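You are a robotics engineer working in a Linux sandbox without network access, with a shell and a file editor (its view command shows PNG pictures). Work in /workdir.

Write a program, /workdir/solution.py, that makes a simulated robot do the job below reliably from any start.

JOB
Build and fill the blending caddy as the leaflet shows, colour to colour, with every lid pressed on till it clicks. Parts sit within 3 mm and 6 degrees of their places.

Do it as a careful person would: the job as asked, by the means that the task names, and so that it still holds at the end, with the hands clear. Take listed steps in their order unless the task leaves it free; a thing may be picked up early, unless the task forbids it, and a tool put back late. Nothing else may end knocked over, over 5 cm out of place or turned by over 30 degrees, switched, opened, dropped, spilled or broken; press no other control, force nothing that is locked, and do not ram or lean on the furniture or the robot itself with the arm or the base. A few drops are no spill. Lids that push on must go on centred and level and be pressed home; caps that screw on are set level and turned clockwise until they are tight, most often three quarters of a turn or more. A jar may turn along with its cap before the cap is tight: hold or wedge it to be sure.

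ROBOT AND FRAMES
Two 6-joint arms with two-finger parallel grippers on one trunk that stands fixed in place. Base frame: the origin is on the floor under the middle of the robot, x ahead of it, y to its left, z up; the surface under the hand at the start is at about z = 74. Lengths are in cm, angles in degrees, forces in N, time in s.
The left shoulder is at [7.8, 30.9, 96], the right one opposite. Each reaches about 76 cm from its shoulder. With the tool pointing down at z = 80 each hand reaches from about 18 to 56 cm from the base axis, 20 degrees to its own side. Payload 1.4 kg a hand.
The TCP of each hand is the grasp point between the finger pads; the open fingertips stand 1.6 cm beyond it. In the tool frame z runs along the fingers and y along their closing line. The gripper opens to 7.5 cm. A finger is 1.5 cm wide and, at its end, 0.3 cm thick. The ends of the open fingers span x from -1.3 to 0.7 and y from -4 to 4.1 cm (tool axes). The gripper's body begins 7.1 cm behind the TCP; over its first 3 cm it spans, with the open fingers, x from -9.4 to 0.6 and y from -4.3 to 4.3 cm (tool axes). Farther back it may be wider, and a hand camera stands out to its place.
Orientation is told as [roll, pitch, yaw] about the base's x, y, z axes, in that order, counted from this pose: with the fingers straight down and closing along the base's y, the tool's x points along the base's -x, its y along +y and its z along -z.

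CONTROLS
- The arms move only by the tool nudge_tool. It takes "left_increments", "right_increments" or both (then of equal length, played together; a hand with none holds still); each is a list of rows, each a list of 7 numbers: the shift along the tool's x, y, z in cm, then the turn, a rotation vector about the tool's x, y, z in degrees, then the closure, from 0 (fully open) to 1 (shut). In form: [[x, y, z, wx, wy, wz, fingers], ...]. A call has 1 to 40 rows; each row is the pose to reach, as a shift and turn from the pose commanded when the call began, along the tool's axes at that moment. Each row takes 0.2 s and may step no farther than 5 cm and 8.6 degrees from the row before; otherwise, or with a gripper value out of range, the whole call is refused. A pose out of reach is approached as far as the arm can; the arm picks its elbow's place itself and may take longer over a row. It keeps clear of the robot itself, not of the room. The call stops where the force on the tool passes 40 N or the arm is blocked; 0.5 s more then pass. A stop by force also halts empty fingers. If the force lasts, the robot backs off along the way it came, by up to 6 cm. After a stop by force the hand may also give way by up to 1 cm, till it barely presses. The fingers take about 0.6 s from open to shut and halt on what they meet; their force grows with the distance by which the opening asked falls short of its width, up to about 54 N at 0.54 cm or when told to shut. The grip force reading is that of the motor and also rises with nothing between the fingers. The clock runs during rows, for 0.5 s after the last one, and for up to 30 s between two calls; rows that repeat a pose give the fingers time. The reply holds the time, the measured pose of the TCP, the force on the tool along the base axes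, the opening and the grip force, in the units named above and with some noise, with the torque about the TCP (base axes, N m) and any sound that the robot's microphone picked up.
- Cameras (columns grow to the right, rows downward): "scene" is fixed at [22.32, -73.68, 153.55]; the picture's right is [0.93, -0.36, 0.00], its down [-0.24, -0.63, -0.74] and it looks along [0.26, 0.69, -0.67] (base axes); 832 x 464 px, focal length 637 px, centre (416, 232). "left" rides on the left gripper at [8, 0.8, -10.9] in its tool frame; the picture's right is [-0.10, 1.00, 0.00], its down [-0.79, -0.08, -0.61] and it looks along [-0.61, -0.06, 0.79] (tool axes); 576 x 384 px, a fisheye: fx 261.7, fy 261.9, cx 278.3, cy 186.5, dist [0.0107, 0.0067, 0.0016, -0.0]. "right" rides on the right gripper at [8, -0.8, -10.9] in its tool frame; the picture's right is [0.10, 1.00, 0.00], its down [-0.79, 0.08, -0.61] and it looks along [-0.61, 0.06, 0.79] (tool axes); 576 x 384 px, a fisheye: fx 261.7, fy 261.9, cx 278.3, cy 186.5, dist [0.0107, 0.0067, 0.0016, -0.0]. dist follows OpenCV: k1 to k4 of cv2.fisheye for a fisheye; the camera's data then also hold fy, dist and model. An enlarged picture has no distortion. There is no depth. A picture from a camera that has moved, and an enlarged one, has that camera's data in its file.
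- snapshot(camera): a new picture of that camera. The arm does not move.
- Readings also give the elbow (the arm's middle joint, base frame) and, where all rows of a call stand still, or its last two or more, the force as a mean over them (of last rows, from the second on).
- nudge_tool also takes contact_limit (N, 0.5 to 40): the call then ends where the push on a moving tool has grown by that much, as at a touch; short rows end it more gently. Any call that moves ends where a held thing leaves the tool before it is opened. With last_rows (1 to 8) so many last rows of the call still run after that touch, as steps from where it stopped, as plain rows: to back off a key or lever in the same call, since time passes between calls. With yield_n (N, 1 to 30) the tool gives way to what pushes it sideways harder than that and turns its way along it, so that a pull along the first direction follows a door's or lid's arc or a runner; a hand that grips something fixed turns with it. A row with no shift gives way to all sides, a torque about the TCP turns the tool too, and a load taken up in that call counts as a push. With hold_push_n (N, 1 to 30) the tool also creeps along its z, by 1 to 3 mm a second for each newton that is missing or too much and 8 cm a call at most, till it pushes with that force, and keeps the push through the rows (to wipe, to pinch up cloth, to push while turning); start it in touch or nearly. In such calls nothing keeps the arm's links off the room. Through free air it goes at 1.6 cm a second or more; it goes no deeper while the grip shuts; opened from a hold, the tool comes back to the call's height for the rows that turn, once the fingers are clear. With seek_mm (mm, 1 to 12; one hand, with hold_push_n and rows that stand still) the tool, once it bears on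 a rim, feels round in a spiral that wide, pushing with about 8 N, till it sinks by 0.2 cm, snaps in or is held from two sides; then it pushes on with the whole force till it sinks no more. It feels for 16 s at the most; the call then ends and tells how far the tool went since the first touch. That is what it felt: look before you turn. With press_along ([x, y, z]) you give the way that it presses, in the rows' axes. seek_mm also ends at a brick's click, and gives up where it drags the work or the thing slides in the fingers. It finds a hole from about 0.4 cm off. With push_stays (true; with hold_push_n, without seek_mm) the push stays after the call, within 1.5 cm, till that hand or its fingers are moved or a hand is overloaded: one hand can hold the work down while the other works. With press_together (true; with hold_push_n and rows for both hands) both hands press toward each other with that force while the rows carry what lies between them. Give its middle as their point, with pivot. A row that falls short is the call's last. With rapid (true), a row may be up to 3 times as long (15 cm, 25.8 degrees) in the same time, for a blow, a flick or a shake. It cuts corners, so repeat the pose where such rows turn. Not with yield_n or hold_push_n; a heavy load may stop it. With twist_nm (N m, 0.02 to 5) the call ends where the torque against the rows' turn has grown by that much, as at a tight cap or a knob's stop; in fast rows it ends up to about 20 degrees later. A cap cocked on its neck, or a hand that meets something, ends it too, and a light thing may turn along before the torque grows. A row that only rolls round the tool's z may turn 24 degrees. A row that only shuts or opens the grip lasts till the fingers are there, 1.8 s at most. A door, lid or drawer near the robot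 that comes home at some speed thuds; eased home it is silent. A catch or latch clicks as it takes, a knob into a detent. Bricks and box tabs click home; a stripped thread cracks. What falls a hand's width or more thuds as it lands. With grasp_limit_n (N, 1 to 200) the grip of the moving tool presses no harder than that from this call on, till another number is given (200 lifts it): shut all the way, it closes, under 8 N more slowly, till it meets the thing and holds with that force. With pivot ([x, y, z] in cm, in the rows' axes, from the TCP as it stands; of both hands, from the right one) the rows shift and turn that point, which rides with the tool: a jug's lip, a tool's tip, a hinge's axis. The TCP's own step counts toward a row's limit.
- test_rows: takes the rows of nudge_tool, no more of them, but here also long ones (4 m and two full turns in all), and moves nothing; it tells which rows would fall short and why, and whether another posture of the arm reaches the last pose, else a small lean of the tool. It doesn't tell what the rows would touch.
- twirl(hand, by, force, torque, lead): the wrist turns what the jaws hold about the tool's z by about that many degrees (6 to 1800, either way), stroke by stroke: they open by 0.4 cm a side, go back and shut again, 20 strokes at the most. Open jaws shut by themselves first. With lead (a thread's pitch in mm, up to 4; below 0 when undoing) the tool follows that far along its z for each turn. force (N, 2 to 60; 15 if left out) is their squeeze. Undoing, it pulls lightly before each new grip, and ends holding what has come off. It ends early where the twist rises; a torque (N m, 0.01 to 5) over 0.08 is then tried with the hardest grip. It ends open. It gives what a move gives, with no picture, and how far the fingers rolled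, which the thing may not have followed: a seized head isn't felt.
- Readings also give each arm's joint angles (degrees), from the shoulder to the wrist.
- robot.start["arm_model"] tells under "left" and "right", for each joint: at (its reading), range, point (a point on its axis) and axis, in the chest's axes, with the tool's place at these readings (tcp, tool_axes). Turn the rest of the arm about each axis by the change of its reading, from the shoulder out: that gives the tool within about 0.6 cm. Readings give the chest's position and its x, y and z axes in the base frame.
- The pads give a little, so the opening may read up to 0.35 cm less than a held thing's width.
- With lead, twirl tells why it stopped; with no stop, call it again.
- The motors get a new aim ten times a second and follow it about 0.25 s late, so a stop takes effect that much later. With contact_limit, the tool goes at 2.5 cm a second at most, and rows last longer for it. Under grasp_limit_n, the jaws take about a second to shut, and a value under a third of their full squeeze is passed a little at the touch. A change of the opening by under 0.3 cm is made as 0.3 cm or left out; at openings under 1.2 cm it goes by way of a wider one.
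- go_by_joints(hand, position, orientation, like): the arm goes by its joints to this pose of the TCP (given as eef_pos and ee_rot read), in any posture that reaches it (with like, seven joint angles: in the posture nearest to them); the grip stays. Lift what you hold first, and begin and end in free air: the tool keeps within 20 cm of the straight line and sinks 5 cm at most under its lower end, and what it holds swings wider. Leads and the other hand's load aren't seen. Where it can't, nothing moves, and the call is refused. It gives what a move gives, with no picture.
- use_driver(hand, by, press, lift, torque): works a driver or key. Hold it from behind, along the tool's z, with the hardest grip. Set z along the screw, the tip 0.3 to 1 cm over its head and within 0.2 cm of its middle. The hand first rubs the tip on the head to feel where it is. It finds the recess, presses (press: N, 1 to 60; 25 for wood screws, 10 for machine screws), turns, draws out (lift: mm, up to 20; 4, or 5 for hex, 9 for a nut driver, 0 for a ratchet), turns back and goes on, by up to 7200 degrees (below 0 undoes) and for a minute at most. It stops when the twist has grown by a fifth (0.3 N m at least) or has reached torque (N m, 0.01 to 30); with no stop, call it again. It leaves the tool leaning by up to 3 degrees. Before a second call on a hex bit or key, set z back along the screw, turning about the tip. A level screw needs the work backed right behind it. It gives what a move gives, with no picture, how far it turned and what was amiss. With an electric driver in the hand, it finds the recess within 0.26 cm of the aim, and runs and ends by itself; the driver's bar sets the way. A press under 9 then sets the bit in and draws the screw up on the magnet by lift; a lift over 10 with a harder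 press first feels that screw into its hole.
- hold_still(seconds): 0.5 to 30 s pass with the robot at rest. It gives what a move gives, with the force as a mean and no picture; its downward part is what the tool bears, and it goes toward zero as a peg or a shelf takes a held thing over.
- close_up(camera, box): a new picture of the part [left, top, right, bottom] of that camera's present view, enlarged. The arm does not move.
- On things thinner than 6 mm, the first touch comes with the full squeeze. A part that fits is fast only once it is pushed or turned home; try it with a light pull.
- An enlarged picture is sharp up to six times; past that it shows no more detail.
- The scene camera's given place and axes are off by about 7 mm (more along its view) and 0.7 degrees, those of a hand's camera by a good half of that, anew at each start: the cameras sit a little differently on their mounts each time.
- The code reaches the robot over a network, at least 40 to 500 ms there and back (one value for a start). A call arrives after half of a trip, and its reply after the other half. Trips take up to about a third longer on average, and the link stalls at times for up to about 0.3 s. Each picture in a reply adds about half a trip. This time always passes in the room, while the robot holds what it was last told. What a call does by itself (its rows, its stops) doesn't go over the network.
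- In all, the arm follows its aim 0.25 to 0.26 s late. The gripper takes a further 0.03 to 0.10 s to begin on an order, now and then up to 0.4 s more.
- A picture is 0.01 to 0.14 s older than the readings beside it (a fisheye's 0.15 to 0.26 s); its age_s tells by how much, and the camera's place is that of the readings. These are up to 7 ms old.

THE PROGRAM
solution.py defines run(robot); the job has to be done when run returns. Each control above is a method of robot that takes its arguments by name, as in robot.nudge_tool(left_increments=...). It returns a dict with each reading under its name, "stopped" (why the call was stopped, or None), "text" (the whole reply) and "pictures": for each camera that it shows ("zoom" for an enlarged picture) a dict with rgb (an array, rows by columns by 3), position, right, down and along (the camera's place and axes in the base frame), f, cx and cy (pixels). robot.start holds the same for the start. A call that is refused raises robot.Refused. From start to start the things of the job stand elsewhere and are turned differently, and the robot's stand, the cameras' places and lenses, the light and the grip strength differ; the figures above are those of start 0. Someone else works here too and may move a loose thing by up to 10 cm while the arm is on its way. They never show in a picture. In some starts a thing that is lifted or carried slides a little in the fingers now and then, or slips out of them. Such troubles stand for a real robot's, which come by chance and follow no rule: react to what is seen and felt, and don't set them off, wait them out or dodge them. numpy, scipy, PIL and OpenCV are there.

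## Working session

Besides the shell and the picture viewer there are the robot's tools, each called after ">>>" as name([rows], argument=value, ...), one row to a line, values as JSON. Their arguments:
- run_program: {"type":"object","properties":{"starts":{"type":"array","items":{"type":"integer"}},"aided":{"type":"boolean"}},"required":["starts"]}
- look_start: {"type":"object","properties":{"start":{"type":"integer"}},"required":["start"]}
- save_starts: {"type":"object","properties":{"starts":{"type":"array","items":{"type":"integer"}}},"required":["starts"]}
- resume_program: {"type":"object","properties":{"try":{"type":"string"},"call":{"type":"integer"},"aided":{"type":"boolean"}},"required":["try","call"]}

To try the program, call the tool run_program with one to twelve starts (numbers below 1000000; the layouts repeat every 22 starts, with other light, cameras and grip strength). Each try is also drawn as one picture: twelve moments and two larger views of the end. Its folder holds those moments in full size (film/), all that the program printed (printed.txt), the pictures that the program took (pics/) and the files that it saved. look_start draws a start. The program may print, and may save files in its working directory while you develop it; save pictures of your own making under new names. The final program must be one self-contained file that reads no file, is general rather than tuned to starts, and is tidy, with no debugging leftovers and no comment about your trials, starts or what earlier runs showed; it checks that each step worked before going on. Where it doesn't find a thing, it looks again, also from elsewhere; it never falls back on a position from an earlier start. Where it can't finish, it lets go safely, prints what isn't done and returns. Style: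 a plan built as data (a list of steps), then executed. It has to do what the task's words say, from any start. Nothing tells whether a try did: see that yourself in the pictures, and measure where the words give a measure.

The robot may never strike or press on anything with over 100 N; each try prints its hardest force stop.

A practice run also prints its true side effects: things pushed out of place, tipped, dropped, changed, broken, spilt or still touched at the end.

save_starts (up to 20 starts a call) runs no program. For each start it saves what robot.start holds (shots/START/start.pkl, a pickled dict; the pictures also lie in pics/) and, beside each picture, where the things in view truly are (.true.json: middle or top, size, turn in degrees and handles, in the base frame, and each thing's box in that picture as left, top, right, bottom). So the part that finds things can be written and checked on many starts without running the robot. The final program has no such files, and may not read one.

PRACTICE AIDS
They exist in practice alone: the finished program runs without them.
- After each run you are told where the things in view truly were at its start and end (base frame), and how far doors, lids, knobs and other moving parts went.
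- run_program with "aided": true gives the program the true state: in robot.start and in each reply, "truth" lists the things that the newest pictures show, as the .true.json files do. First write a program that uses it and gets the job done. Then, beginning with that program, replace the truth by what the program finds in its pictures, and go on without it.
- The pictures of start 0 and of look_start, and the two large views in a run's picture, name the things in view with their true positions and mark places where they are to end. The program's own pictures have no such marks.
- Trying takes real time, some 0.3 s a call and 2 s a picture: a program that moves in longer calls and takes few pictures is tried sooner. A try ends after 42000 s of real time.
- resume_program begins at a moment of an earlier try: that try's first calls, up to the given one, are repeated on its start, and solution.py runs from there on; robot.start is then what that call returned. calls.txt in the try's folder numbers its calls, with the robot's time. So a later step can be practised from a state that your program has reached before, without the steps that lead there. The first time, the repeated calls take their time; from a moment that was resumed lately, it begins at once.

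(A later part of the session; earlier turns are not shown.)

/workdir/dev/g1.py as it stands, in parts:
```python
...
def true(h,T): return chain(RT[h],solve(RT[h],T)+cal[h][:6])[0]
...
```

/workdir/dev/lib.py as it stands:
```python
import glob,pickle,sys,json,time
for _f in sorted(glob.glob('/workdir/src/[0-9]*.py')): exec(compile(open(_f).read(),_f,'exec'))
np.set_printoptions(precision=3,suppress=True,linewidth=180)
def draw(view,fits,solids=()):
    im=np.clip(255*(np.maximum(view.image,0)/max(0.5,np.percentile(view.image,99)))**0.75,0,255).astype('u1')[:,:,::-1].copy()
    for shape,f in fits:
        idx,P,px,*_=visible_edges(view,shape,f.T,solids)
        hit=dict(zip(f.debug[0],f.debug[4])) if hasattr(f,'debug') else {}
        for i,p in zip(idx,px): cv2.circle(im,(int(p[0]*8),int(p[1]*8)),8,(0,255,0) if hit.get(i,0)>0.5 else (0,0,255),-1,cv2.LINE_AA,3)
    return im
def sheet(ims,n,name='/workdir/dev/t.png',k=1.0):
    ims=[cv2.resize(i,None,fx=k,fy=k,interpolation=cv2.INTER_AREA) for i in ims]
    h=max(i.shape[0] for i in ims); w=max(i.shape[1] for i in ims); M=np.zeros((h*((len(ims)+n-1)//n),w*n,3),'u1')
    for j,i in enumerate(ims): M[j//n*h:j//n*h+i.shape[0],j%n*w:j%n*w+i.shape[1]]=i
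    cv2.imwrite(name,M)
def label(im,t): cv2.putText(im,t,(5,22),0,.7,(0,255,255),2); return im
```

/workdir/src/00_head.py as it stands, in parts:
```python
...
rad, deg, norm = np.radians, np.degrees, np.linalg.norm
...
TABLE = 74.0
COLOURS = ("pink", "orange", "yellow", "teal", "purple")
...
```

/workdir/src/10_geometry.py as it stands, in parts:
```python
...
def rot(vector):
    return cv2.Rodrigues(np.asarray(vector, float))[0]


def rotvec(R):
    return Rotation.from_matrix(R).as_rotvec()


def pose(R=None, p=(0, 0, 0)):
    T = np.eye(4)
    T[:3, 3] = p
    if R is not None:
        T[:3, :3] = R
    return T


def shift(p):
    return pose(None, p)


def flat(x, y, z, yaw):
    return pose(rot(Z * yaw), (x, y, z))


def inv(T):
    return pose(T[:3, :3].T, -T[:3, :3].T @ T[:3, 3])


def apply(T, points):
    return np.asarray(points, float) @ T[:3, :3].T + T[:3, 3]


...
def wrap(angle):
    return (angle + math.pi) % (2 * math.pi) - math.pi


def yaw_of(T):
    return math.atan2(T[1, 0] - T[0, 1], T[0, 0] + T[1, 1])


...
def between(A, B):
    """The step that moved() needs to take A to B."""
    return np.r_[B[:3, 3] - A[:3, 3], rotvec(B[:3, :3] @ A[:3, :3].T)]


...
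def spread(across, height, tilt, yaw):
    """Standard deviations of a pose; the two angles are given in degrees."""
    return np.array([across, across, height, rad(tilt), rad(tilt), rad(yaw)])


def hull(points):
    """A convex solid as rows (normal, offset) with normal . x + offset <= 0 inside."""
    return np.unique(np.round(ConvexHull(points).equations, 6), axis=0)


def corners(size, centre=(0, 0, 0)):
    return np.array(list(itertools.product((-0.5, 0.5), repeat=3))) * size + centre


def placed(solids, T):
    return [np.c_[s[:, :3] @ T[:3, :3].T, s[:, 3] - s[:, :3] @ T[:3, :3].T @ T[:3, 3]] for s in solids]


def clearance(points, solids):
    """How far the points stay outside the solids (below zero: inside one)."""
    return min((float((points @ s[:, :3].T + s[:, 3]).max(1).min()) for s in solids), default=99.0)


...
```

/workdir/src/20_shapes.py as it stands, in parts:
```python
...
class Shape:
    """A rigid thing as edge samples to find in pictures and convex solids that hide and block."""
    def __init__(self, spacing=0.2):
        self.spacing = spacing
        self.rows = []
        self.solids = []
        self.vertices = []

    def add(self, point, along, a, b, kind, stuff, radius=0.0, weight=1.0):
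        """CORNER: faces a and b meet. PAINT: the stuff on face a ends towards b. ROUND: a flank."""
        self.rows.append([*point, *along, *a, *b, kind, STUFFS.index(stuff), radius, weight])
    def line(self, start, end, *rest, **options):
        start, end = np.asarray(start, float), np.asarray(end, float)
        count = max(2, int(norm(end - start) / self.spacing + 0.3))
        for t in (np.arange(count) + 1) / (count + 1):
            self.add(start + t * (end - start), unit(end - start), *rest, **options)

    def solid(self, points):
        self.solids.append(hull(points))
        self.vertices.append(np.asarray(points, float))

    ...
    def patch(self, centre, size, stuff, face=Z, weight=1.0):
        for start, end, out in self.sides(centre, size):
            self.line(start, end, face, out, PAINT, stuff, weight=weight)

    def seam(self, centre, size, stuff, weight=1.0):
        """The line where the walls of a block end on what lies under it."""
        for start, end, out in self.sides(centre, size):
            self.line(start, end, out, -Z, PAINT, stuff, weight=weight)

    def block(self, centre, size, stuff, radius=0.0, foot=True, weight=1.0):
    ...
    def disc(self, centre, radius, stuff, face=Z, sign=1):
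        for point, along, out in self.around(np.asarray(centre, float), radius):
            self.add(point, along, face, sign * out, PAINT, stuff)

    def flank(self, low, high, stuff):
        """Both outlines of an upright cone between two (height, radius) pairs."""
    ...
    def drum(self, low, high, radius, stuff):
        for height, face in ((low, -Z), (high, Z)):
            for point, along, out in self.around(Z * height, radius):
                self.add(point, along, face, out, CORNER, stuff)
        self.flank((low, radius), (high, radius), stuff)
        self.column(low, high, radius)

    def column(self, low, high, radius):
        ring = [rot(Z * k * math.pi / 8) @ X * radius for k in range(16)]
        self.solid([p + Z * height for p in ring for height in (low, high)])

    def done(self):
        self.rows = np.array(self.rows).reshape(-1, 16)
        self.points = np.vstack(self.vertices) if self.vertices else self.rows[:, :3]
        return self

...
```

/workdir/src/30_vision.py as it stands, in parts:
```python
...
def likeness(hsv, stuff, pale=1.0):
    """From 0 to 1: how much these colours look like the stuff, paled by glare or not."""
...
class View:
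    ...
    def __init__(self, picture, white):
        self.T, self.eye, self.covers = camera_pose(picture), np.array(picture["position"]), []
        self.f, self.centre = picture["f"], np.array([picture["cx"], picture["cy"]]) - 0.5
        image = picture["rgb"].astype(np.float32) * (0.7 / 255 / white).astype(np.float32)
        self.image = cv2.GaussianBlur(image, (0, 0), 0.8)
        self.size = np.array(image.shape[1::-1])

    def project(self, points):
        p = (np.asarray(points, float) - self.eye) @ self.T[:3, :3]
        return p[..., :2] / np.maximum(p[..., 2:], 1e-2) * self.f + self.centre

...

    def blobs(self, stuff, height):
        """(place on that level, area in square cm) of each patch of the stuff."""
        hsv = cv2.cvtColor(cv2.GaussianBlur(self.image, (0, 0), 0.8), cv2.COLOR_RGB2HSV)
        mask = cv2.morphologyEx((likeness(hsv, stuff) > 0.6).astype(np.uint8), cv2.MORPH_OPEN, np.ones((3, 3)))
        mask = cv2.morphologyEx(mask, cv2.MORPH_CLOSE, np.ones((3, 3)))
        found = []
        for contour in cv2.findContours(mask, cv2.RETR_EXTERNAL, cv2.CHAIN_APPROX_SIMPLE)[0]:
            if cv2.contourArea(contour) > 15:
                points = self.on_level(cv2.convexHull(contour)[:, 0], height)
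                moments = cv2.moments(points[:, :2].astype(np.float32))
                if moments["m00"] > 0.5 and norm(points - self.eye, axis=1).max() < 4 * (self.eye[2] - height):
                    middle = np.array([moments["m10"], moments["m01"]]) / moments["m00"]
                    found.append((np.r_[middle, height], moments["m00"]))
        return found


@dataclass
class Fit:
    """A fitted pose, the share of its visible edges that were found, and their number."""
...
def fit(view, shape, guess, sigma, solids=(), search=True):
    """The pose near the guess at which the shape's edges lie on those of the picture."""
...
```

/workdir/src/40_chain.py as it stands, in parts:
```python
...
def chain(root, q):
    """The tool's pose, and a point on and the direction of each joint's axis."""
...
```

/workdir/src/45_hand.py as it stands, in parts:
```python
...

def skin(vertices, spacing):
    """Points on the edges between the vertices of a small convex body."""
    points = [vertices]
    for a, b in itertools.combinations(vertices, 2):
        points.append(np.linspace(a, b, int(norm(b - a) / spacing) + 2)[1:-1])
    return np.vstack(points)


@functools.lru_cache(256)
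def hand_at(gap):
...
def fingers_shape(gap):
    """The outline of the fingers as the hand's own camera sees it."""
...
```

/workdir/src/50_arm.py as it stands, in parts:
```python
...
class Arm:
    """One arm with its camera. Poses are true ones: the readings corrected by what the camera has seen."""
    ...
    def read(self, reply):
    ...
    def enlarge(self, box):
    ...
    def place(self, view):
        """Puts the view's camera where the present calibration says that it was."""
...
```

```bash
cd /workdir; python - <<'E'
s=open('src/20_shapes.py').read()
s=s.replace('''        self.vertices = []

''','''        self.vertices = []
        self.tints = []

''',1)
s=s.replace('''    def done(self):
''','''    def done(self, stuff=None):
        """The stuff, if any, is that of the first solid, by which the thing is searched for."""
        self.tints += [(stuff, self.vertices[0])] if stuff else []
''')
s=s.replace('''        self.points = np.vstack(self.vertices) if self.vertices else self.rows[:, :3]
''','''        self.points = np.vstack([skin(v, 1.0) if len(v) == 8 else v for v in self.vertices] or [self.rows[:, :3]])
''')
open('src/20_shapes.py','w').write(s)
s=open('src/45_hand.py').read()
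a=s.index('def skin'); b=s.index('@functools')
skin=s[a:b]; open('src/45_hand.py','w').write(s[:a]+s[b:])
s=open('src/10_geometry.py').read()
s=s.replace('def placed(',skin+'def placed(')
s=s.replace('''def clearance(points, solids):
    """How far the points stay outside the solids (below zero: inside one)."""
    return min((float((points @ s[:, :3].T + s[:, 3]).max(1).min()) for s in solids), default=99.0)
''','''def outside(points, solid):
    """How far each point lies outside the solid (below zero: inside)."""
    return (solid[:, :3] @ points.T + solid[:, 3:]).max(0)


def clearance(points, solids):
    return min((float(outside(points, solid).min()) for solid in solids), default=99.0)
''')
open('src/10_geometry.py','w').write(s)
s=open('src/30_vision.py').read()
a=s.index('    def blobs('); b=s.index('@dataclass\nclass Fit')
s=s[:a]+'''    def mask(self, stuff):
        """For each pixel, how much it looks like the stuff."""
        if stuff not in self.masks:
            hsv = cv2.cvtColor(cv2.GaussianBlur(self.image, (0, 0), 0.8), cv2.COLOR_RGB2HSV)
            self.masks[stuff] = np.pad(likeness(hsv, stuff)[1:-1, 1:-1], 1).astype(np.float32)
        return self.masks[stuff]

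    def lookup(self, mask, points):
        u, v = np.moveaxis(np.clip(self.project(points) + 0.5, 0, self.size - 1).astype(int), -1, 0)
        return mask[v, u]


'''+s[b:]
s=s.replace("        self.size = np.array(image.shape[1::-1])\n","        self.size, self.masks = np.array(image.shape[1::-1]), {}\n")
s+='''def marks_of(shape, rest):
    """For each tint of a resting shape: points that should show it, and points beside it that should not."""
    random, marks = np.random.default_rng(0), []
    for stuff, vertices in shape.tints:
        vertices = apply(rest, vertices)
        points = random.uniform(vertices.min(0) - (1, 1, 0), vertices.max(0) + (1, 1, 0), (1500, 3))
        away = outside(points * (1, 1, 0.001), hull(vertices * (1, 1, 0.001)) * (1, 1, 0, 1) - (0, 0, 0, 0))
        away = np.array([-cv2.pointPolygonTest(cv2.convexHull(vertices[:, :2].astype(np.float32)), p, True)
                         for p in map(tuple, points[:, :2])])
        count = 40 // len(shape.tints)
        inner = points[(away < -0.1) & (outside(points, hull(vertices)) < 0)]
        marks.append((stuff, inner[:count], points[(away > 0.3) & (away < 0.9)][:count]))
    return marks


def candidates(view, shape, rest, yaws, area, count=4):
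    """The likeliest poses of a shape that lies as in rest, within the area (two corners)."""
    marks = marks_of(shape, rest)
    anchor = marks[0][1].mean(0)
    cells = np.stack(np.meshgrid(*[np.arange(a, b, 0.45) for a, b in zip(*area)], anchor[2]), -1).reshape(-1, 3)
    cells = cells[view.lookup(cv2.dilate(view.mask(marks[0][0]), np.ones((5, 5))), cells) > 0.6]
    scores = np.zeros((len(cells), len(yaws)))
    for (k, yaw), (stuff, inner, outer) in itertools.product(enumerate(yaws), marks):
        for points, sign in ((inner, 1), (outer, -1)):
            shown = view.lookup(view.mask(stuff), cells[:, None] + (points - anchor) @ rot(Z * yaw).T)
            scores[:, k] += sign * shown.mean(1) / len(marks)
    found = []
    while len(found) < count and scores.size and scores.max() > 0.25:
        cell, k = np.unravel_index(scores.argmax(), scores.shape)
        found.append(pose(rot(Z * yaws[k]), cells[cell]) @ shift(-anchor) @ rest)
        scores[norm(cells - cells[cell], axis=1) < 2.2] = 0
    return found


'''
s=s.replace("        away = outside(points * (1, 1, 0.001), hull(vertices * (1, 1, 0.001)) * (1, 1, 0, 1) - (0, 0, 0, 0))\n","")
s=s.replace('''        away = np.array([-cv2.pointPolygonTest(cv2.convexHull(vertices[:, :2].astype(np.float32)), p, True)
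                         for p in map(tuple, points[:, :2])])
''','''        rim = cv2.convexHull(vertices[:, :2].astype(np.float32))
        away = np.array([-cv2.pointPolygonTest(rim, (x, y), True) for x, y, _ in points])
''')
open('src/30_vision.py','w').write(s)
E
cat > src/55_parts.py <<'E'
# ---------------------------------------------------------------- the parts

# The base's origin is the middle of its top; that of every other part is the middle of its foot.
MAT = TABLE + 0.9
PITCH, POCKET_ROW, SLOT_ROW, SLOT_X = 4.2, -2.9, 3.3, 11.2
POCKET_DEPTH, SLOT_DEPTH, CUBE_BODY, SHOULDER_HEIGHT, HANDLE = 0.65, 1.5, 1.4, 7.6, 5.2
COLUMNS = {colour: (k - 2) * PITCH for k, colour in enumerate(COLOURS)}


def base_shape():
    shape = Shape(0.3)
    shape.block((0, 0, -1), (25.2, 13, 2), "any", foot=False, weight=0.3)
    for colour in sorted(COLUMNS, key=lambda colour: abs(COLUMNS[colour])):
        label = (COLUMNS[colour], -5.54, 0.03)
        shape.patch((COLUMNS[colour], POCKET_ROW, 0), (3.43, 3.43), "dark")
        shape.patch(label, (3, 1.2), colour)
        shape.tints.append((colour, corners((3, 1.2, 0.06), label)))
    for x in (-SLOT_X, SLOT_X):
        shape.patch((x, SLOT_ROW, 0), (1.085, 4.485), "dark")
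    return shape.done()


def cube_shape(colour):
    shape = Shape(0.14)
    shape.block((0, 0, 0.7), (3.3, 3.3, 1.4), colour, radius=0.16)
    shape.block((0, 0, 1.5), (2.71, 2.71, 0.6), "dark", radius=0.085, foot=False)
    shape.seam((0, 0, 1.4), (2.71, 2.71), "dark")
    shape.block((0, 0, 1.89), (2.39, 2.39, 0.38), colour, radius=0.06, foot=False)
    shape.seam((0, 0, 1.8), (2.39, 2.39), colour)
    return shape.done(colour)


def lid_shape(colour):
    shape = Shape(0.14)
    shape.block((0, 0, 0.55), (3.3, 3.3, 1.1), colour, radius=0.07)
    shape.disc((0, 0, 1.125), 1.054, "light")
    shape.disc((0, 0, 1.125), 0.742, "light", sign=-1)
    return shape.done(colour)


def upright_shape():
    shape = Shape(0.18)
    shape.block((0, 0, 3.8), (0.98, 4.39, 7.6), "wood")
    shape.block((0, 0, 8.2), (0.98, 1.98, 1.2), "wood", foot=False)
    return shape.done("wood")


def rail_shape():
    shape = Shape(0.25)
    shape.block((0, 0, 0.5), (24.8, 4.19, 1.0), "wood")
    for face, z in ((Z, 1), (-Z, 0)):
        for x in COLUMNS.values():
            shape.disc((x, 0, z), 0.845, "dark", face)
        for x in (-SLOT_X, SLOT_X):
            shape.patch((x, 0, z), (1.15, 2.1), "dark", face)
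    return shape.done("wood")


def blender_shape(colour):
    shape = Shape(0.14)
    shape.drum(6.9, 7.5, 1.25, colour)
    shape.drum(HANDLE, 6.9, 1.2, "wood")
    shape.flank((0.8, 0.7), (HANDLE, 0.7), "dark")
    shape.column(0, HANDLE, 0.7)
    return shape.done(colour)


E
cat > dev/f1.py <<'E'
from lib import *
class Fake:
    def __init__(s,st): s.start=st
def load(n):
    out,st=pickle.load(open(f'../runs/012_start{n}/log.pkl','rb')); rb=Fake(st); A={h:Arm(rb,h) for h in('left','right')}; V=[]; F=[]
    for h,r,p in out:
        a=A[h]; a.read(r); rb.close_up=lambda camera,box:{'pictures':{'zoom':p}}
        v=a.enlarge([0]*4); v.arm=a; (V if p['f']<400 else F).append(v)
    tr={}
    for c in('scene','left','right'):
        for t in json.load(open(f'../shots/{n}/pics/000_{c}.true.json'))['things']: tr[(t['name'],tuple(t['centre']))]=t
    return A,V,F,list(tr.values())
AREA=((15,-62),(70,62))
if __name__=='__main__':
  for n in map(int,sys.argv[1:]):
    A,V,F,tr=load(n); t0=time.time(); print('start',n,[a.white for a in A.values()])
    for v in F:
        v.T=v.held_at; v.eye=v.T[:3,3]; v.covers=[]; f=fit(v,fingers_shape(v.gap),np.eye(4),spread(.4,.4,.25,.25)); print('  ',v.arm.side,round(f.share,2),apply(f.T,[0,0,1]),deg(rotvec(f.T[:3,:3])))
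        if f.good(.7): v.arm.mount=inv(f.T)
    for v in V: v.arm.place(v)
    items=[('caddy base',base_shape(),shift(Z*76),np.arange(0,360,6),3),('tool rail',rail_shape(),shift(Z*75.5),np.arange(0,180,4),3),('wooden upright',upright_shape(),shift(Z*74.9),np.arange(0,180,15),6)]
    for c in COLOURS: items+=[(c+' ink cube',cube_shape(c),shift(Z*74.7),np.arange(0,90,15),3),(c+' lid',lid_shape(c),shift(Z*74.7),np.arange(0,90,15),3),(c+' mini blender',blender_shape(c),shift(Z*76.3),[0],3)]
    for name,shape,rest,yaws,cnt in items:
        good=[];bad=[]
        for k,v in enumerate(V):
            for T in candidates(v,shape,rest,rad(yaws),AREA,cnt):
                f=fit(v,shape,T,spread(.5,.8,2.5,5)); d=min([norm(f.T[:2,3]-t['centre'][:2]) for t in tr if t['name']==name] or [-1])
                (good if 0<=d<2.5 else bad).append((round(float(f.share),2),int(f.count),k))
        good.sort(reverse=True); bad=sorted([b for b in bad if b[1]>=25],reverse=True)
        print('  ',name,good[:4],'BAD',bad[:2])
    print(time.time()-t0)
E
cd dev; python f1.py 7
```

```text
start 7 [array([0.852, 0.807, 0.735], dtype=float32), array([0.762, 0.732, 0.686], dtype=float32)]
   left 0.83 [-0.597  0.074  1.48 ] [-0.014  0.044 -0.024]
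   left 0.84 [-0.604  0.072  1.462] [-0.017  0.016 -0.031]
   right 0.85 [-0.02   0.074  1.389] [-0.034  0.114  0.099]
   right 0.81 [-0.062 -0.007  1.425] [-0.041  0.096  0.114]
   caddy base [(1.0, 473, 2), (0.99, 489, 3), (0.99, 466, 7), (0.95, 454, 8)] BAD [(0.97, 218, 0), (0.22, 107, 0)]
   tool rail [(1.0, 305, 6), (1.0, 256, 7), (0.95, 413, 9), (0.94, 404, 5)] BAD [(0.86, 236, 6), (0.77, 279, 5)]
   wooden upright [(0.93, 98, 8), (0.9, 141, 9), (0.87, 150, 3), (0.78, 143, 7)] BAD [(0.84, 134, 0), (0.78, 122, 7)]
   pink ink cube [(0.71, 152, 1)] BAD [(0.77, 167, 0), (0.61, 108, 1)]
   pink lid [(0.95, 181, 2), (0.61, 116, 1), (0.6, 113, 2), (0.12, 22, 4)] BAD [(0.63, 119, 4), (0.56, 107, 7)]
   pink mini blender [(0.6, 78, 9), (0.58, 96, 7), (0.5, 83, 6)] BAD [(0.76, 62, 3), (0.48, 83, 0)]
   orange ink cube [(0.99, 176, 1), (0.69, 173, 0), (0.31, 31, 4)] BAD [(0.76, 138, 8), (0.76, 134, 9)]
   orange lid [(0.88, 168, 2), (0.66, 125, 4), (0.62, 118, 1)] BAD [(0.86, 164, 0), (0.55, 104, 3)]
   orange mini blender [(0.72, 86, 4), (0.69, 129, 2), (0.66, 117, 9), (0.64, 116, 5)] BAD [(0.79, 146, 3), (0.67, 61, 1)]
   yellow ink cube [(0.93, 165, 0), (0.9, 225, 2), (0.85, 182, 1)] BAD [(0.74, 131, 0), (0.49, 36, 5)]
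   yellow lid [] BAD [(0.75, 142, 4), (0.74, 139, 8)]
   yellow mini blender [(0.63, 101, 7), (0.61, 98, 6), (0.57, 66, 5)] BAD [(0.54, 80, 1), (0.53, 89, 0)]
   teal ink cube [(0.76, 163, 4), (0.6, 127, 8)] BAD [(0.78, 167, 9), (0.6, 149, 0)]
   teal lid [] BAD [(0.95, 180, 0), (0.66, 126, 0)]
   teal mini blender [(0.65, 114, 9), (0.59, 106, 5), (0.55, 94, 6), (0.52, 87, 7)] BAD [(0.75, 140, 3), (0.68, 128, 2)]
   purple ink cube [(0.85, 101, 4), (0.69, 123, 0)] BAD [(0.69, 128, 8), (0.6, 105, 4)]
   purple lid [] BAD [(0.91, 173, 0), (0.91, 172, 1)]
   purple mini blender [(0.67, 119, 9), (0.61, 101, 7), (0.57, 100, 5), (0.55, 92, 6)] BAD [(0.76, 141, 3), (0.65, 106, 2)]
19.145923852920532
```

```bash
cd /workdir/dev; cat > f2.py <<'E'
from f1 import *
BASE=base_shape()
def calibrate(arms,recs):
    def F(x):
        B=flat(x[12],x[13],76,x[14]); out=[x[:12]/rad(2)]
        for v,seen,W in recs:
            k=arms.index(v.arm)*6
            out.append(W@between(chain(v.arm.root,v.q+x[k:k+6])[0]@v.arm.mount@v.held_at@seen,B))
        return np.concatenate(out)
    B=recs[0][0].T@recs[0][1]; o=least_squares(F,np.r_[np.zeros(12),B[:2,3],yaw_of(B)],loss='soft_l1',f_scale=2)
    for k,a in enumerate(arms): a.offsets=o.x[6*k:6*k+6]
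    return o
def prep(n):
    A,V,F,tr=load(n); ms=[]
    for v in F:
        v.T=v.held_at; v.eye=v.T[:3,3]; v.covers=[]; f=fit(v,fingers_shape(v.gap),np.eye(4),spread(.4,.4,.25,.25)); ms.append(np.r_[apply(f.T,[0,0,1])-Z,f.share])
        if f.good(.7): v.arm.mount=inv(f.T)
    recs=[]
    for v in V:
        v.arm.place(v)
        fs=[fit(v,BASE,T,spread(.8,1.5,3,4)) for T in candidates(v,BASE,shift(Z*76),rad(np.arange(0,360,6)),AREA,2)]
        f=max(fs,key=lambda f:f.count,default=None)
        if f and f.good(.75,150):
            C=np.linalg.inv(f.information+1e-6*np.eye(6))*4+np.diag(spread(.1,.1,.25,.25)**2)
            recs.append((v,inv(v.T)@f.T,np.linalg.cholesky(np.linalg.inv(C)).T))
    o=calibrate(list(A.values()),recs)
    for v in V: v.arm.place(v)
    print('start',n,'views',[V.index(r[0]) for r in recs],'off',deg(o.x[:12]).round(1),'rms',o.fun[12:].std().round(2),'base err',(o.x[12:14]-tr[0]['centre'][:2]).round(2),np.round(deg(wrap(o.x[14]-rad(tr[0]['yaw']))),1))
    return A,V,tr,flat(o.x[12],o.x[13],76,o.x[14]),ms
if __name__=='__main__':
  M=[]
  for n in map(int,sys.argv[1:]):
    A,V,tr,B,ms=prep(n); M+=ms
    items=[('tool rail',rail_shape(),shift(Z*75.5),np.arange(0,180,4),2)]
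    for c in COLOURS: items+=[(c+' lid',lid_shape(c),shift(Z*74.7),np.arange(0,90,15),2),(c+' ink cube',cube_shape(c),shift(Z*74.7),np.arange(0,90,15),2),(c+' mini blender',blender_shape(c),shift(Z*76.3),[0],2)]
    items+=[('wooden upright',upright_shape(),shift(Z*74.9),np.arange(0,180,15),5)]*2
    taken=[]; line=[]
    for name,shape,rest,yaws,cnt in items:
        R=[]
        for k,v in enumerate(V):
            for T in candidates(v,shape,rest,rad(yaws),AREA,cnt):
                if any(norm(T[:2,3]-p)<2 for p in taken): continue
                f=fit(v,shape,T,spread(.4,.5,1.5 if 'lid' not in name and 'cube' not in name else 5,5))
                if f.count>30: R.append((f.share,f,k))
        R.sort(key=lambda r:-r[0])
        if not R: print('   none',name); continue
        f=R[0][1]; taken.append(f.T[:2,3]); d=min([norm(f.T[:2,3]-t['centre'][:2]) for t in tr if t['name']==name] or [-1])
        other=[r[0] for r in R if norm(r[1].T[:2,3]-f.T[:2,3])>3 and not('upright' in name and any(norm(r[1].T[:2,3]-t['centre'][:2])<3 for t in tr if t['name']==name))]
        line.append(f"{name[0]}{name.split()[-1][0]} {f.share:.2f}/{max(other,default=0):.2f}"+(f' ERR {d:.1f}' if d>1.2 else ''))
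    print('   ',' | '.join(line))
  M=np.array(M); print(M.mean(0),M.std(0),M[:,3].min(),np.std(M[::2]-M[1::2],0))
E
(python f2.py 1 2 3 4 6 7 > a.txt & python f2.py 8 9 10 11 12 13 > b.txt; wait); cat a.txt b.txt
```

```text
start 1 views [0, 1, 2, 3, 4, 7, 8] off [ 0.5  0.4  0.   2.4  1.7 -1.2 -1.  -1.   2.6  0.3 -1.5 -1.4] rms 0.75 base err [-1.03 -0.37] 0.3
    tr 1.00/0.65 | pl 0.61/0.59 ERR 1.3 | pc 0.85/0.44 ERR 1.4 | pb 0.60/0.42 | ol 0.49/0.48 ERR 10.8 | oc 0.64/0.50 ERR 59.4 | ob 0.80/0.50 | yl 1.00/0.46 | yc 0.96/0.62 | yb 0.72/0.48 ERR 2.0 | tl 0.53/0.45 | tc 0.50/0.45 ERR 27.0 | tb 0.72/0.38 ERR 1.2 | pl 0.88/0.54 | pc 0.95/0.45 | pb 0.77/0.38 | wu 0.89/0.72 | wu 0.81/0.72 ERR 1.7
start 2 views [0, 1, 2, 3, 4, 7, 8, 9] off [ 2.4  0.1  0.5  2.3  1.6  1.1  1.5 -0.   0.1 -1.2 -0.4 -2.1] rms 0.69 base err [-0.55  1.31] 1.5
    tr 1.00/0.46 | pl 0.92/0.53 ERR 1.7 | pc 0.83/0.45 ERR 1.4 | pb 0.64/0.45 ERR 1.5 | ol 1.00/0.78 ERR 1.5 | oc 0.93/0.84 ERR 2.1 | ob 0.72/0.50 ERR 1.4 | yl 0.74/0.46 | yc 0.90/0.68 ERR 1.7 | yb 0.70/0.53 ERR 1.4 | tl 0.83/0.56 | tc 0.97/0.61 ERR 2.1 | tb 0.74/0.40 | pl 0.46/0.46 | pc 0.93/0.51 ERR 1.8 | pb 0.71/0.46 ERR 1.2 | wu 0.88/0.68 ERR 1.2 | wu 0.71/0.68 ERR 1.3
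start 3 views [1, 2, 3, 7, 8] off [-3.2  0.2 -0.5 -6.   1.1 -0.6 -4.9 -0.2  2.   2.6 -1.7  2.4] rms 0.53 base err [ 0.78 -2.85] -4.0
    tr 1.00/0.66 ERR 2.4 | pl 0.92/0.54 ERR 3.1 | pc 0.99/0.45 ERR 3.4 | pb 0.67/0.45 ERR 3.6 | ol 1.00/0.53 ERR 3.4 | oc 0.84/0.60 ERR 4.0 | ob 0.77/0.51 ERR 3.3 | yl 1.00/0.45 | yc 0.99/0.43 ERR 4.7 | yb 0.67/0.51 ERR 4.2 | tl 0.60/0.59 | tc 0.96/0.55 ERR 3.6 | tb 0.76/0.40 ERR 3.4 | pl 0.82/0.53 | pc 0.96/0.51 ERR 4.5 | pb 0.78/0.35 ERR 3.7 | wu 0.90/0.83 ERR 3.1 | wu 0.83/0.71 ERR 25.7
start 4 views [2, 3, 4, 7, 8, 9] off [ 0.5  0.3 -0.3 -0.7 -1.  -2.1  1.   0.  -0.3 -2.3  1.1 -0.2] rms 0.75 base err [0.5  0.35] 0.8
    tr 0.98/0.67 | pl 0.89/0.45 | pc 0.83/0.46 | pb 0.65/0.42 | ol 0.49/0.36 ERR 8.1 | oc 0.76/0.57 ERR 2.1 | ob 0.78/0.52 | yl 0.87/0.50 | yc 0.95/0.46 | yb 0.76/0.54 | tl 0.71/0.47 | tc 0.90/0.40 | tb 0.71/0.43 | pl 0.73/0.56 | pc 0.82/0.38 ERR 1.2 | pb 0.72/0.45 | wu 0.96/0.70 ERR 4.5 | wu 0.94/0.70
start 6 views [2, 3, 4, 7, 8, 9] off [-1.3  0.  -0.4 -2.4 -0.7 -1.1 -0.4  0.4 -0.2 -0.6  1.4 -1.6] rms 0.58 base err [ 0.65 -0.97] -1.1
    tr 1.00/0.67 | pl 0.62/0.53 ERR 2.2 | pc 0.86/0.40 ERR 1.5 | pb 0.57/0.37 ERR 1.2 | ol 0.97/0.47 | oc 0.73/0.59 ERR 1.5 | ob 0.71/0.51 | yl 0.66/0.54 | yc 0.95/0.51 ERR 1.4 | yb 0.73/0.61 ERR 1.2 | tl 0.97/0.47 | tc 0.83/0.58 ERR 1.4 | tb 0.67/0.33 | pl 0.57/0.49 | pc 0.94/0.47 ERR 1.5 | pb 0.65/0.39 | wu 0.90/0.86 | wu 0.86/0.77 ERR 23.4
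start 7 views [0, 2, 3, 4, 7, 8, 9] off [ 1.   0.7 -0.1  1.5  3.6  0.7 -0.4  0.1  0.5  1.1 -0.2 -2.8] rms 0.72 base err [-0.75 -0.4 ] 0.5
    tr 1.00/0.55 | pl 0.79/0.42 | pc 0.86/0.48 | pb 0.75/0.42 | ol 0.88/0.52 | oc 0.95/0.59 ERR 2.5 | ob 0.74/0.67 | yl 0.88/0.56 | yc 0.88/0.44 | yb 0.64/0.52 | tl 0.99/0.47 | tc 0.83/0.49 | tb 0.76/0.39 | pl 1.00/0.54 | pc 0.89/0.55 | pb 0.77/0.35 | wu 0.88/0.70 | wu 0.75/0.70
[-0.095 -0.051  0.179  0.865] [0.341 0.359 0.313 0.043] 0.7863247863247863 [0.037 0.041 0.018 0.045]
start 8 views [2, 3, 4, 7, 8, 9] off [ 0.1  0.4 -0.1 -1.2  3.2 -2.1 -1.  -0.1  0.8  0.3  0.5 -3.4] rms 0.53 base err [ 0.11 -1.04] -0.8
    tr 1.00/0.66 ERR 1.2 | pl 1.00/0.47 ERR 1.3 | pc 0.72/0.28 ERR 1.3 | pb 0.57/0.35 ERR 1.5 | ol 1.00/0.39 ERR 1.2 | oc 0.91/0.46 | ob 0.65/0.51 ERR 1.3 | yl 0.88/0.39 | yc 0.90/0.31 ERR 1.3 | yb 0.63/0.52 ERR 1.5 | tl 1.00/0.54 | tc 0.98/0.31 | tb 0.65/0.38 ERR 1.2 | pl 0.98/0.47 | pc 0.88/0.36 | pb 0.67/0.43 ERR 1.5 | wu 0.92/0.77 | wu 0.92/0.77 ERR 1.2
start 9 views [2, 3, 4, 7, 8, 9] off [-0.4  0.2  0.1 -0.4 -0.4 -3.3 -1.   0.1  0.5  0.6 -0.3 -1.2] rms 0.46 base err [-0.15 -0.67] -0.8
    tr 1.00/0.69 | pl 0.97/0.52 | pc 0.86/0.40 | pb 0.58/0.41 | ol 0.54/0.38 ERR 16.1 | oc 0.64/0.45 ERR 81.4 | ob 0.77/0.56 ERR 1.3 | yl 0.93/0.43 | yc 0.79/0.37 | yb 0.71/0.41 ERR 1.4 | tl 0.63/0.59 | tc 0.96/0.37 | tb 0.75/0.38 | pl 1.00/0.52 | pc 0.87/0.40 | pb 0.72/0.39 | wu 0.90/0.67 | wu 0.83/0.67 ERR 1.6
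start 10 views [2, 3, 4, 7, 8, 9] off [-0.2 -0.2  0.6  1.  -1.3  1.7 -0.6  0.6  0.   1.2 -1.8  2.9] rms 0.72 base err [-0.52  0.44] -0.4
    tr 0.98/0.74 | pl 0.69/0.58 | pc 0.98/0.25 | pb 0.56/0.47 | ol 0.85/0.57 | oc 0.92/0.59 | ob 0.72/0.63 | yl 0.54/0.41 | yc 0.35/0.28 ERR 21.5 | yb 0.58/0.49 | tl 0.77/0.56 | tc 0.92/0.39 | tb 0.64/0.44 ERR 1.3 | pl 1.00/0.54 | pc 0.75/0.48 | pb 0.68/0.41 | wu 0.91/0.75 | wu 0.78/0.75 ERR 1.8
start 11 views [0, 1, 2, 3, 4, 7, 8, 9] off [ 1.1  0.5 -0.3  1.4  2.4 -1.6  0.1  0.1  0.1  0.6  0.5 -2.9] rms 0.55 base err [-0.49 -0.15] 0.6
    tr 1.00/0.67 | pl 1.00/0.47 | pc 0.91/0.39 | pb 0.60/0.39 | ol 0.45/0.37 ERR 7.2 | oc 0.59/0.54 ERR 70.1 | ob 0.76/0.63 | yl 0.95/0.42 | yc 0.97/0.44 | yb 0.72/0.43 | tl 0.69/0.55 | tc 0.96/0.48 | tb 0.70/0.50 | pl 0.95/0.45 | pc 0.88/0.45 | pb 0.69/0.39 | wu 0.94/0.70 | wu 0.92/0.70
start 12 views [2, 3, 4, 7, 8, 9] off [ 2.4  0.5  1.   2.9  3.4 -2.2  0.3 -0.1  0.7  0.5 -0.2  0.5] rms 0.7 base err [-0.74  0.38] 1.0
    tr 1.00/0.65 | pl 0.88/0.49 ERR 1.9 | pc 0.88/0.33 ERR 1.6 | pb 0.56/0.49 | ol 0.96/0.51 ERR 2.1 | oc 0.95/0.45 ERR 1.9 | ob 0.77/0.61 | yl 0.93/0.43 | yc 0.91/0.37 ERR 2.6 | yb 0.68/0.44 | tl 0.96/0.57 | tc 0.92/0.43 | tb 0.68/0.45 | pl 1.00/0.53 | pc 0.98/0.41 ERR 2.2 | pb 0.69/0.38 | wu 0.92/0.80 | wu 0.87/0.80
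start 13 views [2, 3, 4, 7, 8, 9] off [-0.9  0.1  0.1 -0.6  0.3  2.8 -0.1  0.5  0.4  1.4  1.7 -0.4] rms 0.36 base err [-0.23 -0.42] -0.6
    tr 0.99/0.50 | pl 0.88/0.63 | pc 0.98/0.43 ERR 1.8 | pb 0.55/0.44 ERR 1.3 | ol 0.40/0.38 ERR 68.9 | oc 0.67/0.54 | ob 0.71/0.59 | yl 1.00/0.51 | yc 0.66/0.64 | yb 0.67/0.63 | tl 0.92/0.54 | tc 0.88/0.50 | tb 0.63/0.28 | pl 1.00/0.52 | pc 0.94/0.47 | pb 0.69/0.39 ERR 1.3 | wu 1.00/0.65 | wu 0.92/0.65
[-0.168  0.009  0.204  0.834] [0.316 0.297 0.446 0.107] 0.37584608041939616 [0.127 0.063 0.198 0.099]
```

```bash
cd /workdir; ls -la . src dev; wc -l src/*.py; nproc; free -g
```

```text
.:
total 64
drwxr-xr-x  8 agent agent  4096 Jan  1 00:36 .
drwxr-xr-x 22 root  root   4096 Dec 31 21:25 ..
drwxr-xr-x  2 agent agent  4096 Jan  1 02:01 dev
drwxr-xr-x  2 agent agent  4096 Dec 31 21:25 pics
drwxr-xr-x 24 agent agent  4096 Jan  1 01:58 runs
drwxr-xr-x 22 agent agent  4096 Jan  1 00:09 shots
-rw-r--r--  1 agent agent 29530 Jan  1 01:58 solution.py
drwxr-xr-x  2 agent agent  4096 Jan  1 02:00 src
drwxr-xr-x  3 agent agent  4096 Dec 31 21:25 start0

dev:
total 23456
drwxr-xr-x 2 agent agent    4096 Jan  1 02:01 .
drwxr-xr-x 8 agent agent    4096 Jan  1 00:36 ..
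-rw-r--r-- 1 agent agent    2957 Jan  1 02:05 a.txt
-rw-r--r-- 1 agent agent     460 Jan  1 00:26 a1.py
-rw-r--r-- 1 agent agent    1525 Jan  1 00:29 arm0.py
-rw-r--r-- 1 agent agent    1773 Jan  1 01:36 arm1.py
-rw-r--r-- 1 agent agent    2810 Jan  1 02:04 b.txt
-rw-r--r-- 1 agent agent 1707834 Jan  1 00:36 c1.pkl
-rw-r--r-- 1 agent agent    3064 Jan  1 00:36 c1.py
-rw-r--r-- 1 agent agent    2165 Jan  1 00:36 c2.py
-rw-r--r-- 1 agent agent    1329 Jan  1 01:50 c3.py
-rw-r--r-- 1 agent agent     389 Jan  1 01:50 cal5.pkl
-rw-r--r-- 1 agent agent    3105 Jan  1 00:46 d1.py
-rw-r--r-- 1 agent agent    3570 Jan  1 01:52 d2.py
-rw-r--r-- 1 agent agent    1116 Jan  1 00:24 exp1.py
-rw-r--r-- 1 agent agent    1577 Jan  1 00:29 exp2.py
-rw-r--r-- 1 agent agent    2881 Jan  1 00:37 exp3.py
-rw-r--r-- 1 agent agent    1242 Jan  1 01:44 exp4.py
-rw-r--r-- 1 agent agent     643 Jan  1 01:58 exp5.py
-rw-r--r-- 1 agent agent    2020 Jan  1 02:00 f1.py
-rw-r--r-- 1 agent agent    3049 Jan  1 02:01 f2.py
-rw-r--r-- 1 agent agent     990 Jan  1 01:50 g1.py
-rw-r--r-- 1 agent agent     686 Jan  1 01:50 g2.py
-rw-r--r-- 1 agent agent    1906 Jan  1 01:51 g3.py
-rw-r--r-- 1 agent agent     423 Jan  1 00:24 k1.py
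-rw-r--r-- 1 agent agent     787 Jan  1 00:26 k2.py
-rw-r--r-- 1 agent agent    1559 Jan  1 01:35 k3.py
-rw-r--r-- 1 agent agent     758 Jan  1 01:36 k4.py
-rw-r--r-- 1 agent agent    1639 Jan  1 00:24 kin.py
-rw-r--r-- 1 agent agent    1259 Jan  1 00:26 lay.py
-rw-r--r-- 1 agent agent    1130 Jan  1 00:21 leaf.py
-rw-r--r-- 1 agent agent 3576413 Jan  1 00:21 leaflet.png
-rw-r--r-- 1 agent agent    1082 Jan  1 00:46 lib.py
-rw-r--r-- 1 agent agent     972 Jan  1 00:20 mont.py
-rw-r--r-- 1 agent agent 3673177 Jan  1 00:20 mont0.png
-rw-r--r-- 1 agent agent 3518471 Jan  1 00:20 mont1.png
-rw-r--r-- 1 agent agent 3553733 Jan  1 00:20 mont2.png
-rw-r--r-- 1 agent agent 1212296 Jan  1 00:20 mont3.png
-rw-r--r-- 1 agent agent     942 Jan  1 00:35 rect.py
-rw-r--r-- 1 agent agent     550 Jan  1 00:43 s3.py
-rw-r--r-- 1 agent agent 2626382 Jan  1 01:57 t.png
-rw-r--r-- 1 agent agent 3984384 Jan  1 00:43 t2.png
-rw-r--r-- 1 agent agent     439 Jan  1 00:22 tile.py
-rw-r--r-- 1 agent agent     650 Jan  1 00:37 top.py
-rw-r--r-- 1 agent agent    1939 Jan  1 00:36 v0.py

src:
total 56
drwxr-xr-x 2 agent agent  4096 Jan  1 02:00 .
drwxr-xr-x 8 agent agent  4096 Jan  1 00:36 ..
-rw-r--r-- 1 agent agent   729 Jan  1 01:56 00_head.py
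-rw-r--r-- 1 agent agent  3108 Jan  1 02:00 10_geometry.py
-rw-r--r-- 1 agent agent  6017 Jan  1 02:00 20_shapes.py
-rw-r--r-- 1 agent agent 11770 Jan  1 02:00 30_vision.py
-rw-r--r-- 1 agent agent  2200 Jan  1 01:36 40_chain.py
-rw-r--r-- 1 agent agent  1731 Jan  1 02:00 45_hand.py
-rw-r--r-- 1 agent agent  5005 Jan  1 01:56 50_arm.py
-rw-r--r-- 1 agent agent  2427 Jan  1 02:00 55_parts.py
   27 src/00_head.py
  115 src/10_geometry.py
  118 src/20_shapes.py
  230 src/30_vision.py
   46 src/40_chain.py
   33 src/45_hand.py
  103 src/50_arm.py
   67 src/55_parts.py
  739 total
2
               total        used        free      shared  buff/cache   available
Mem:               3           0           3           0           0           3
Swap:              0           0           0
```

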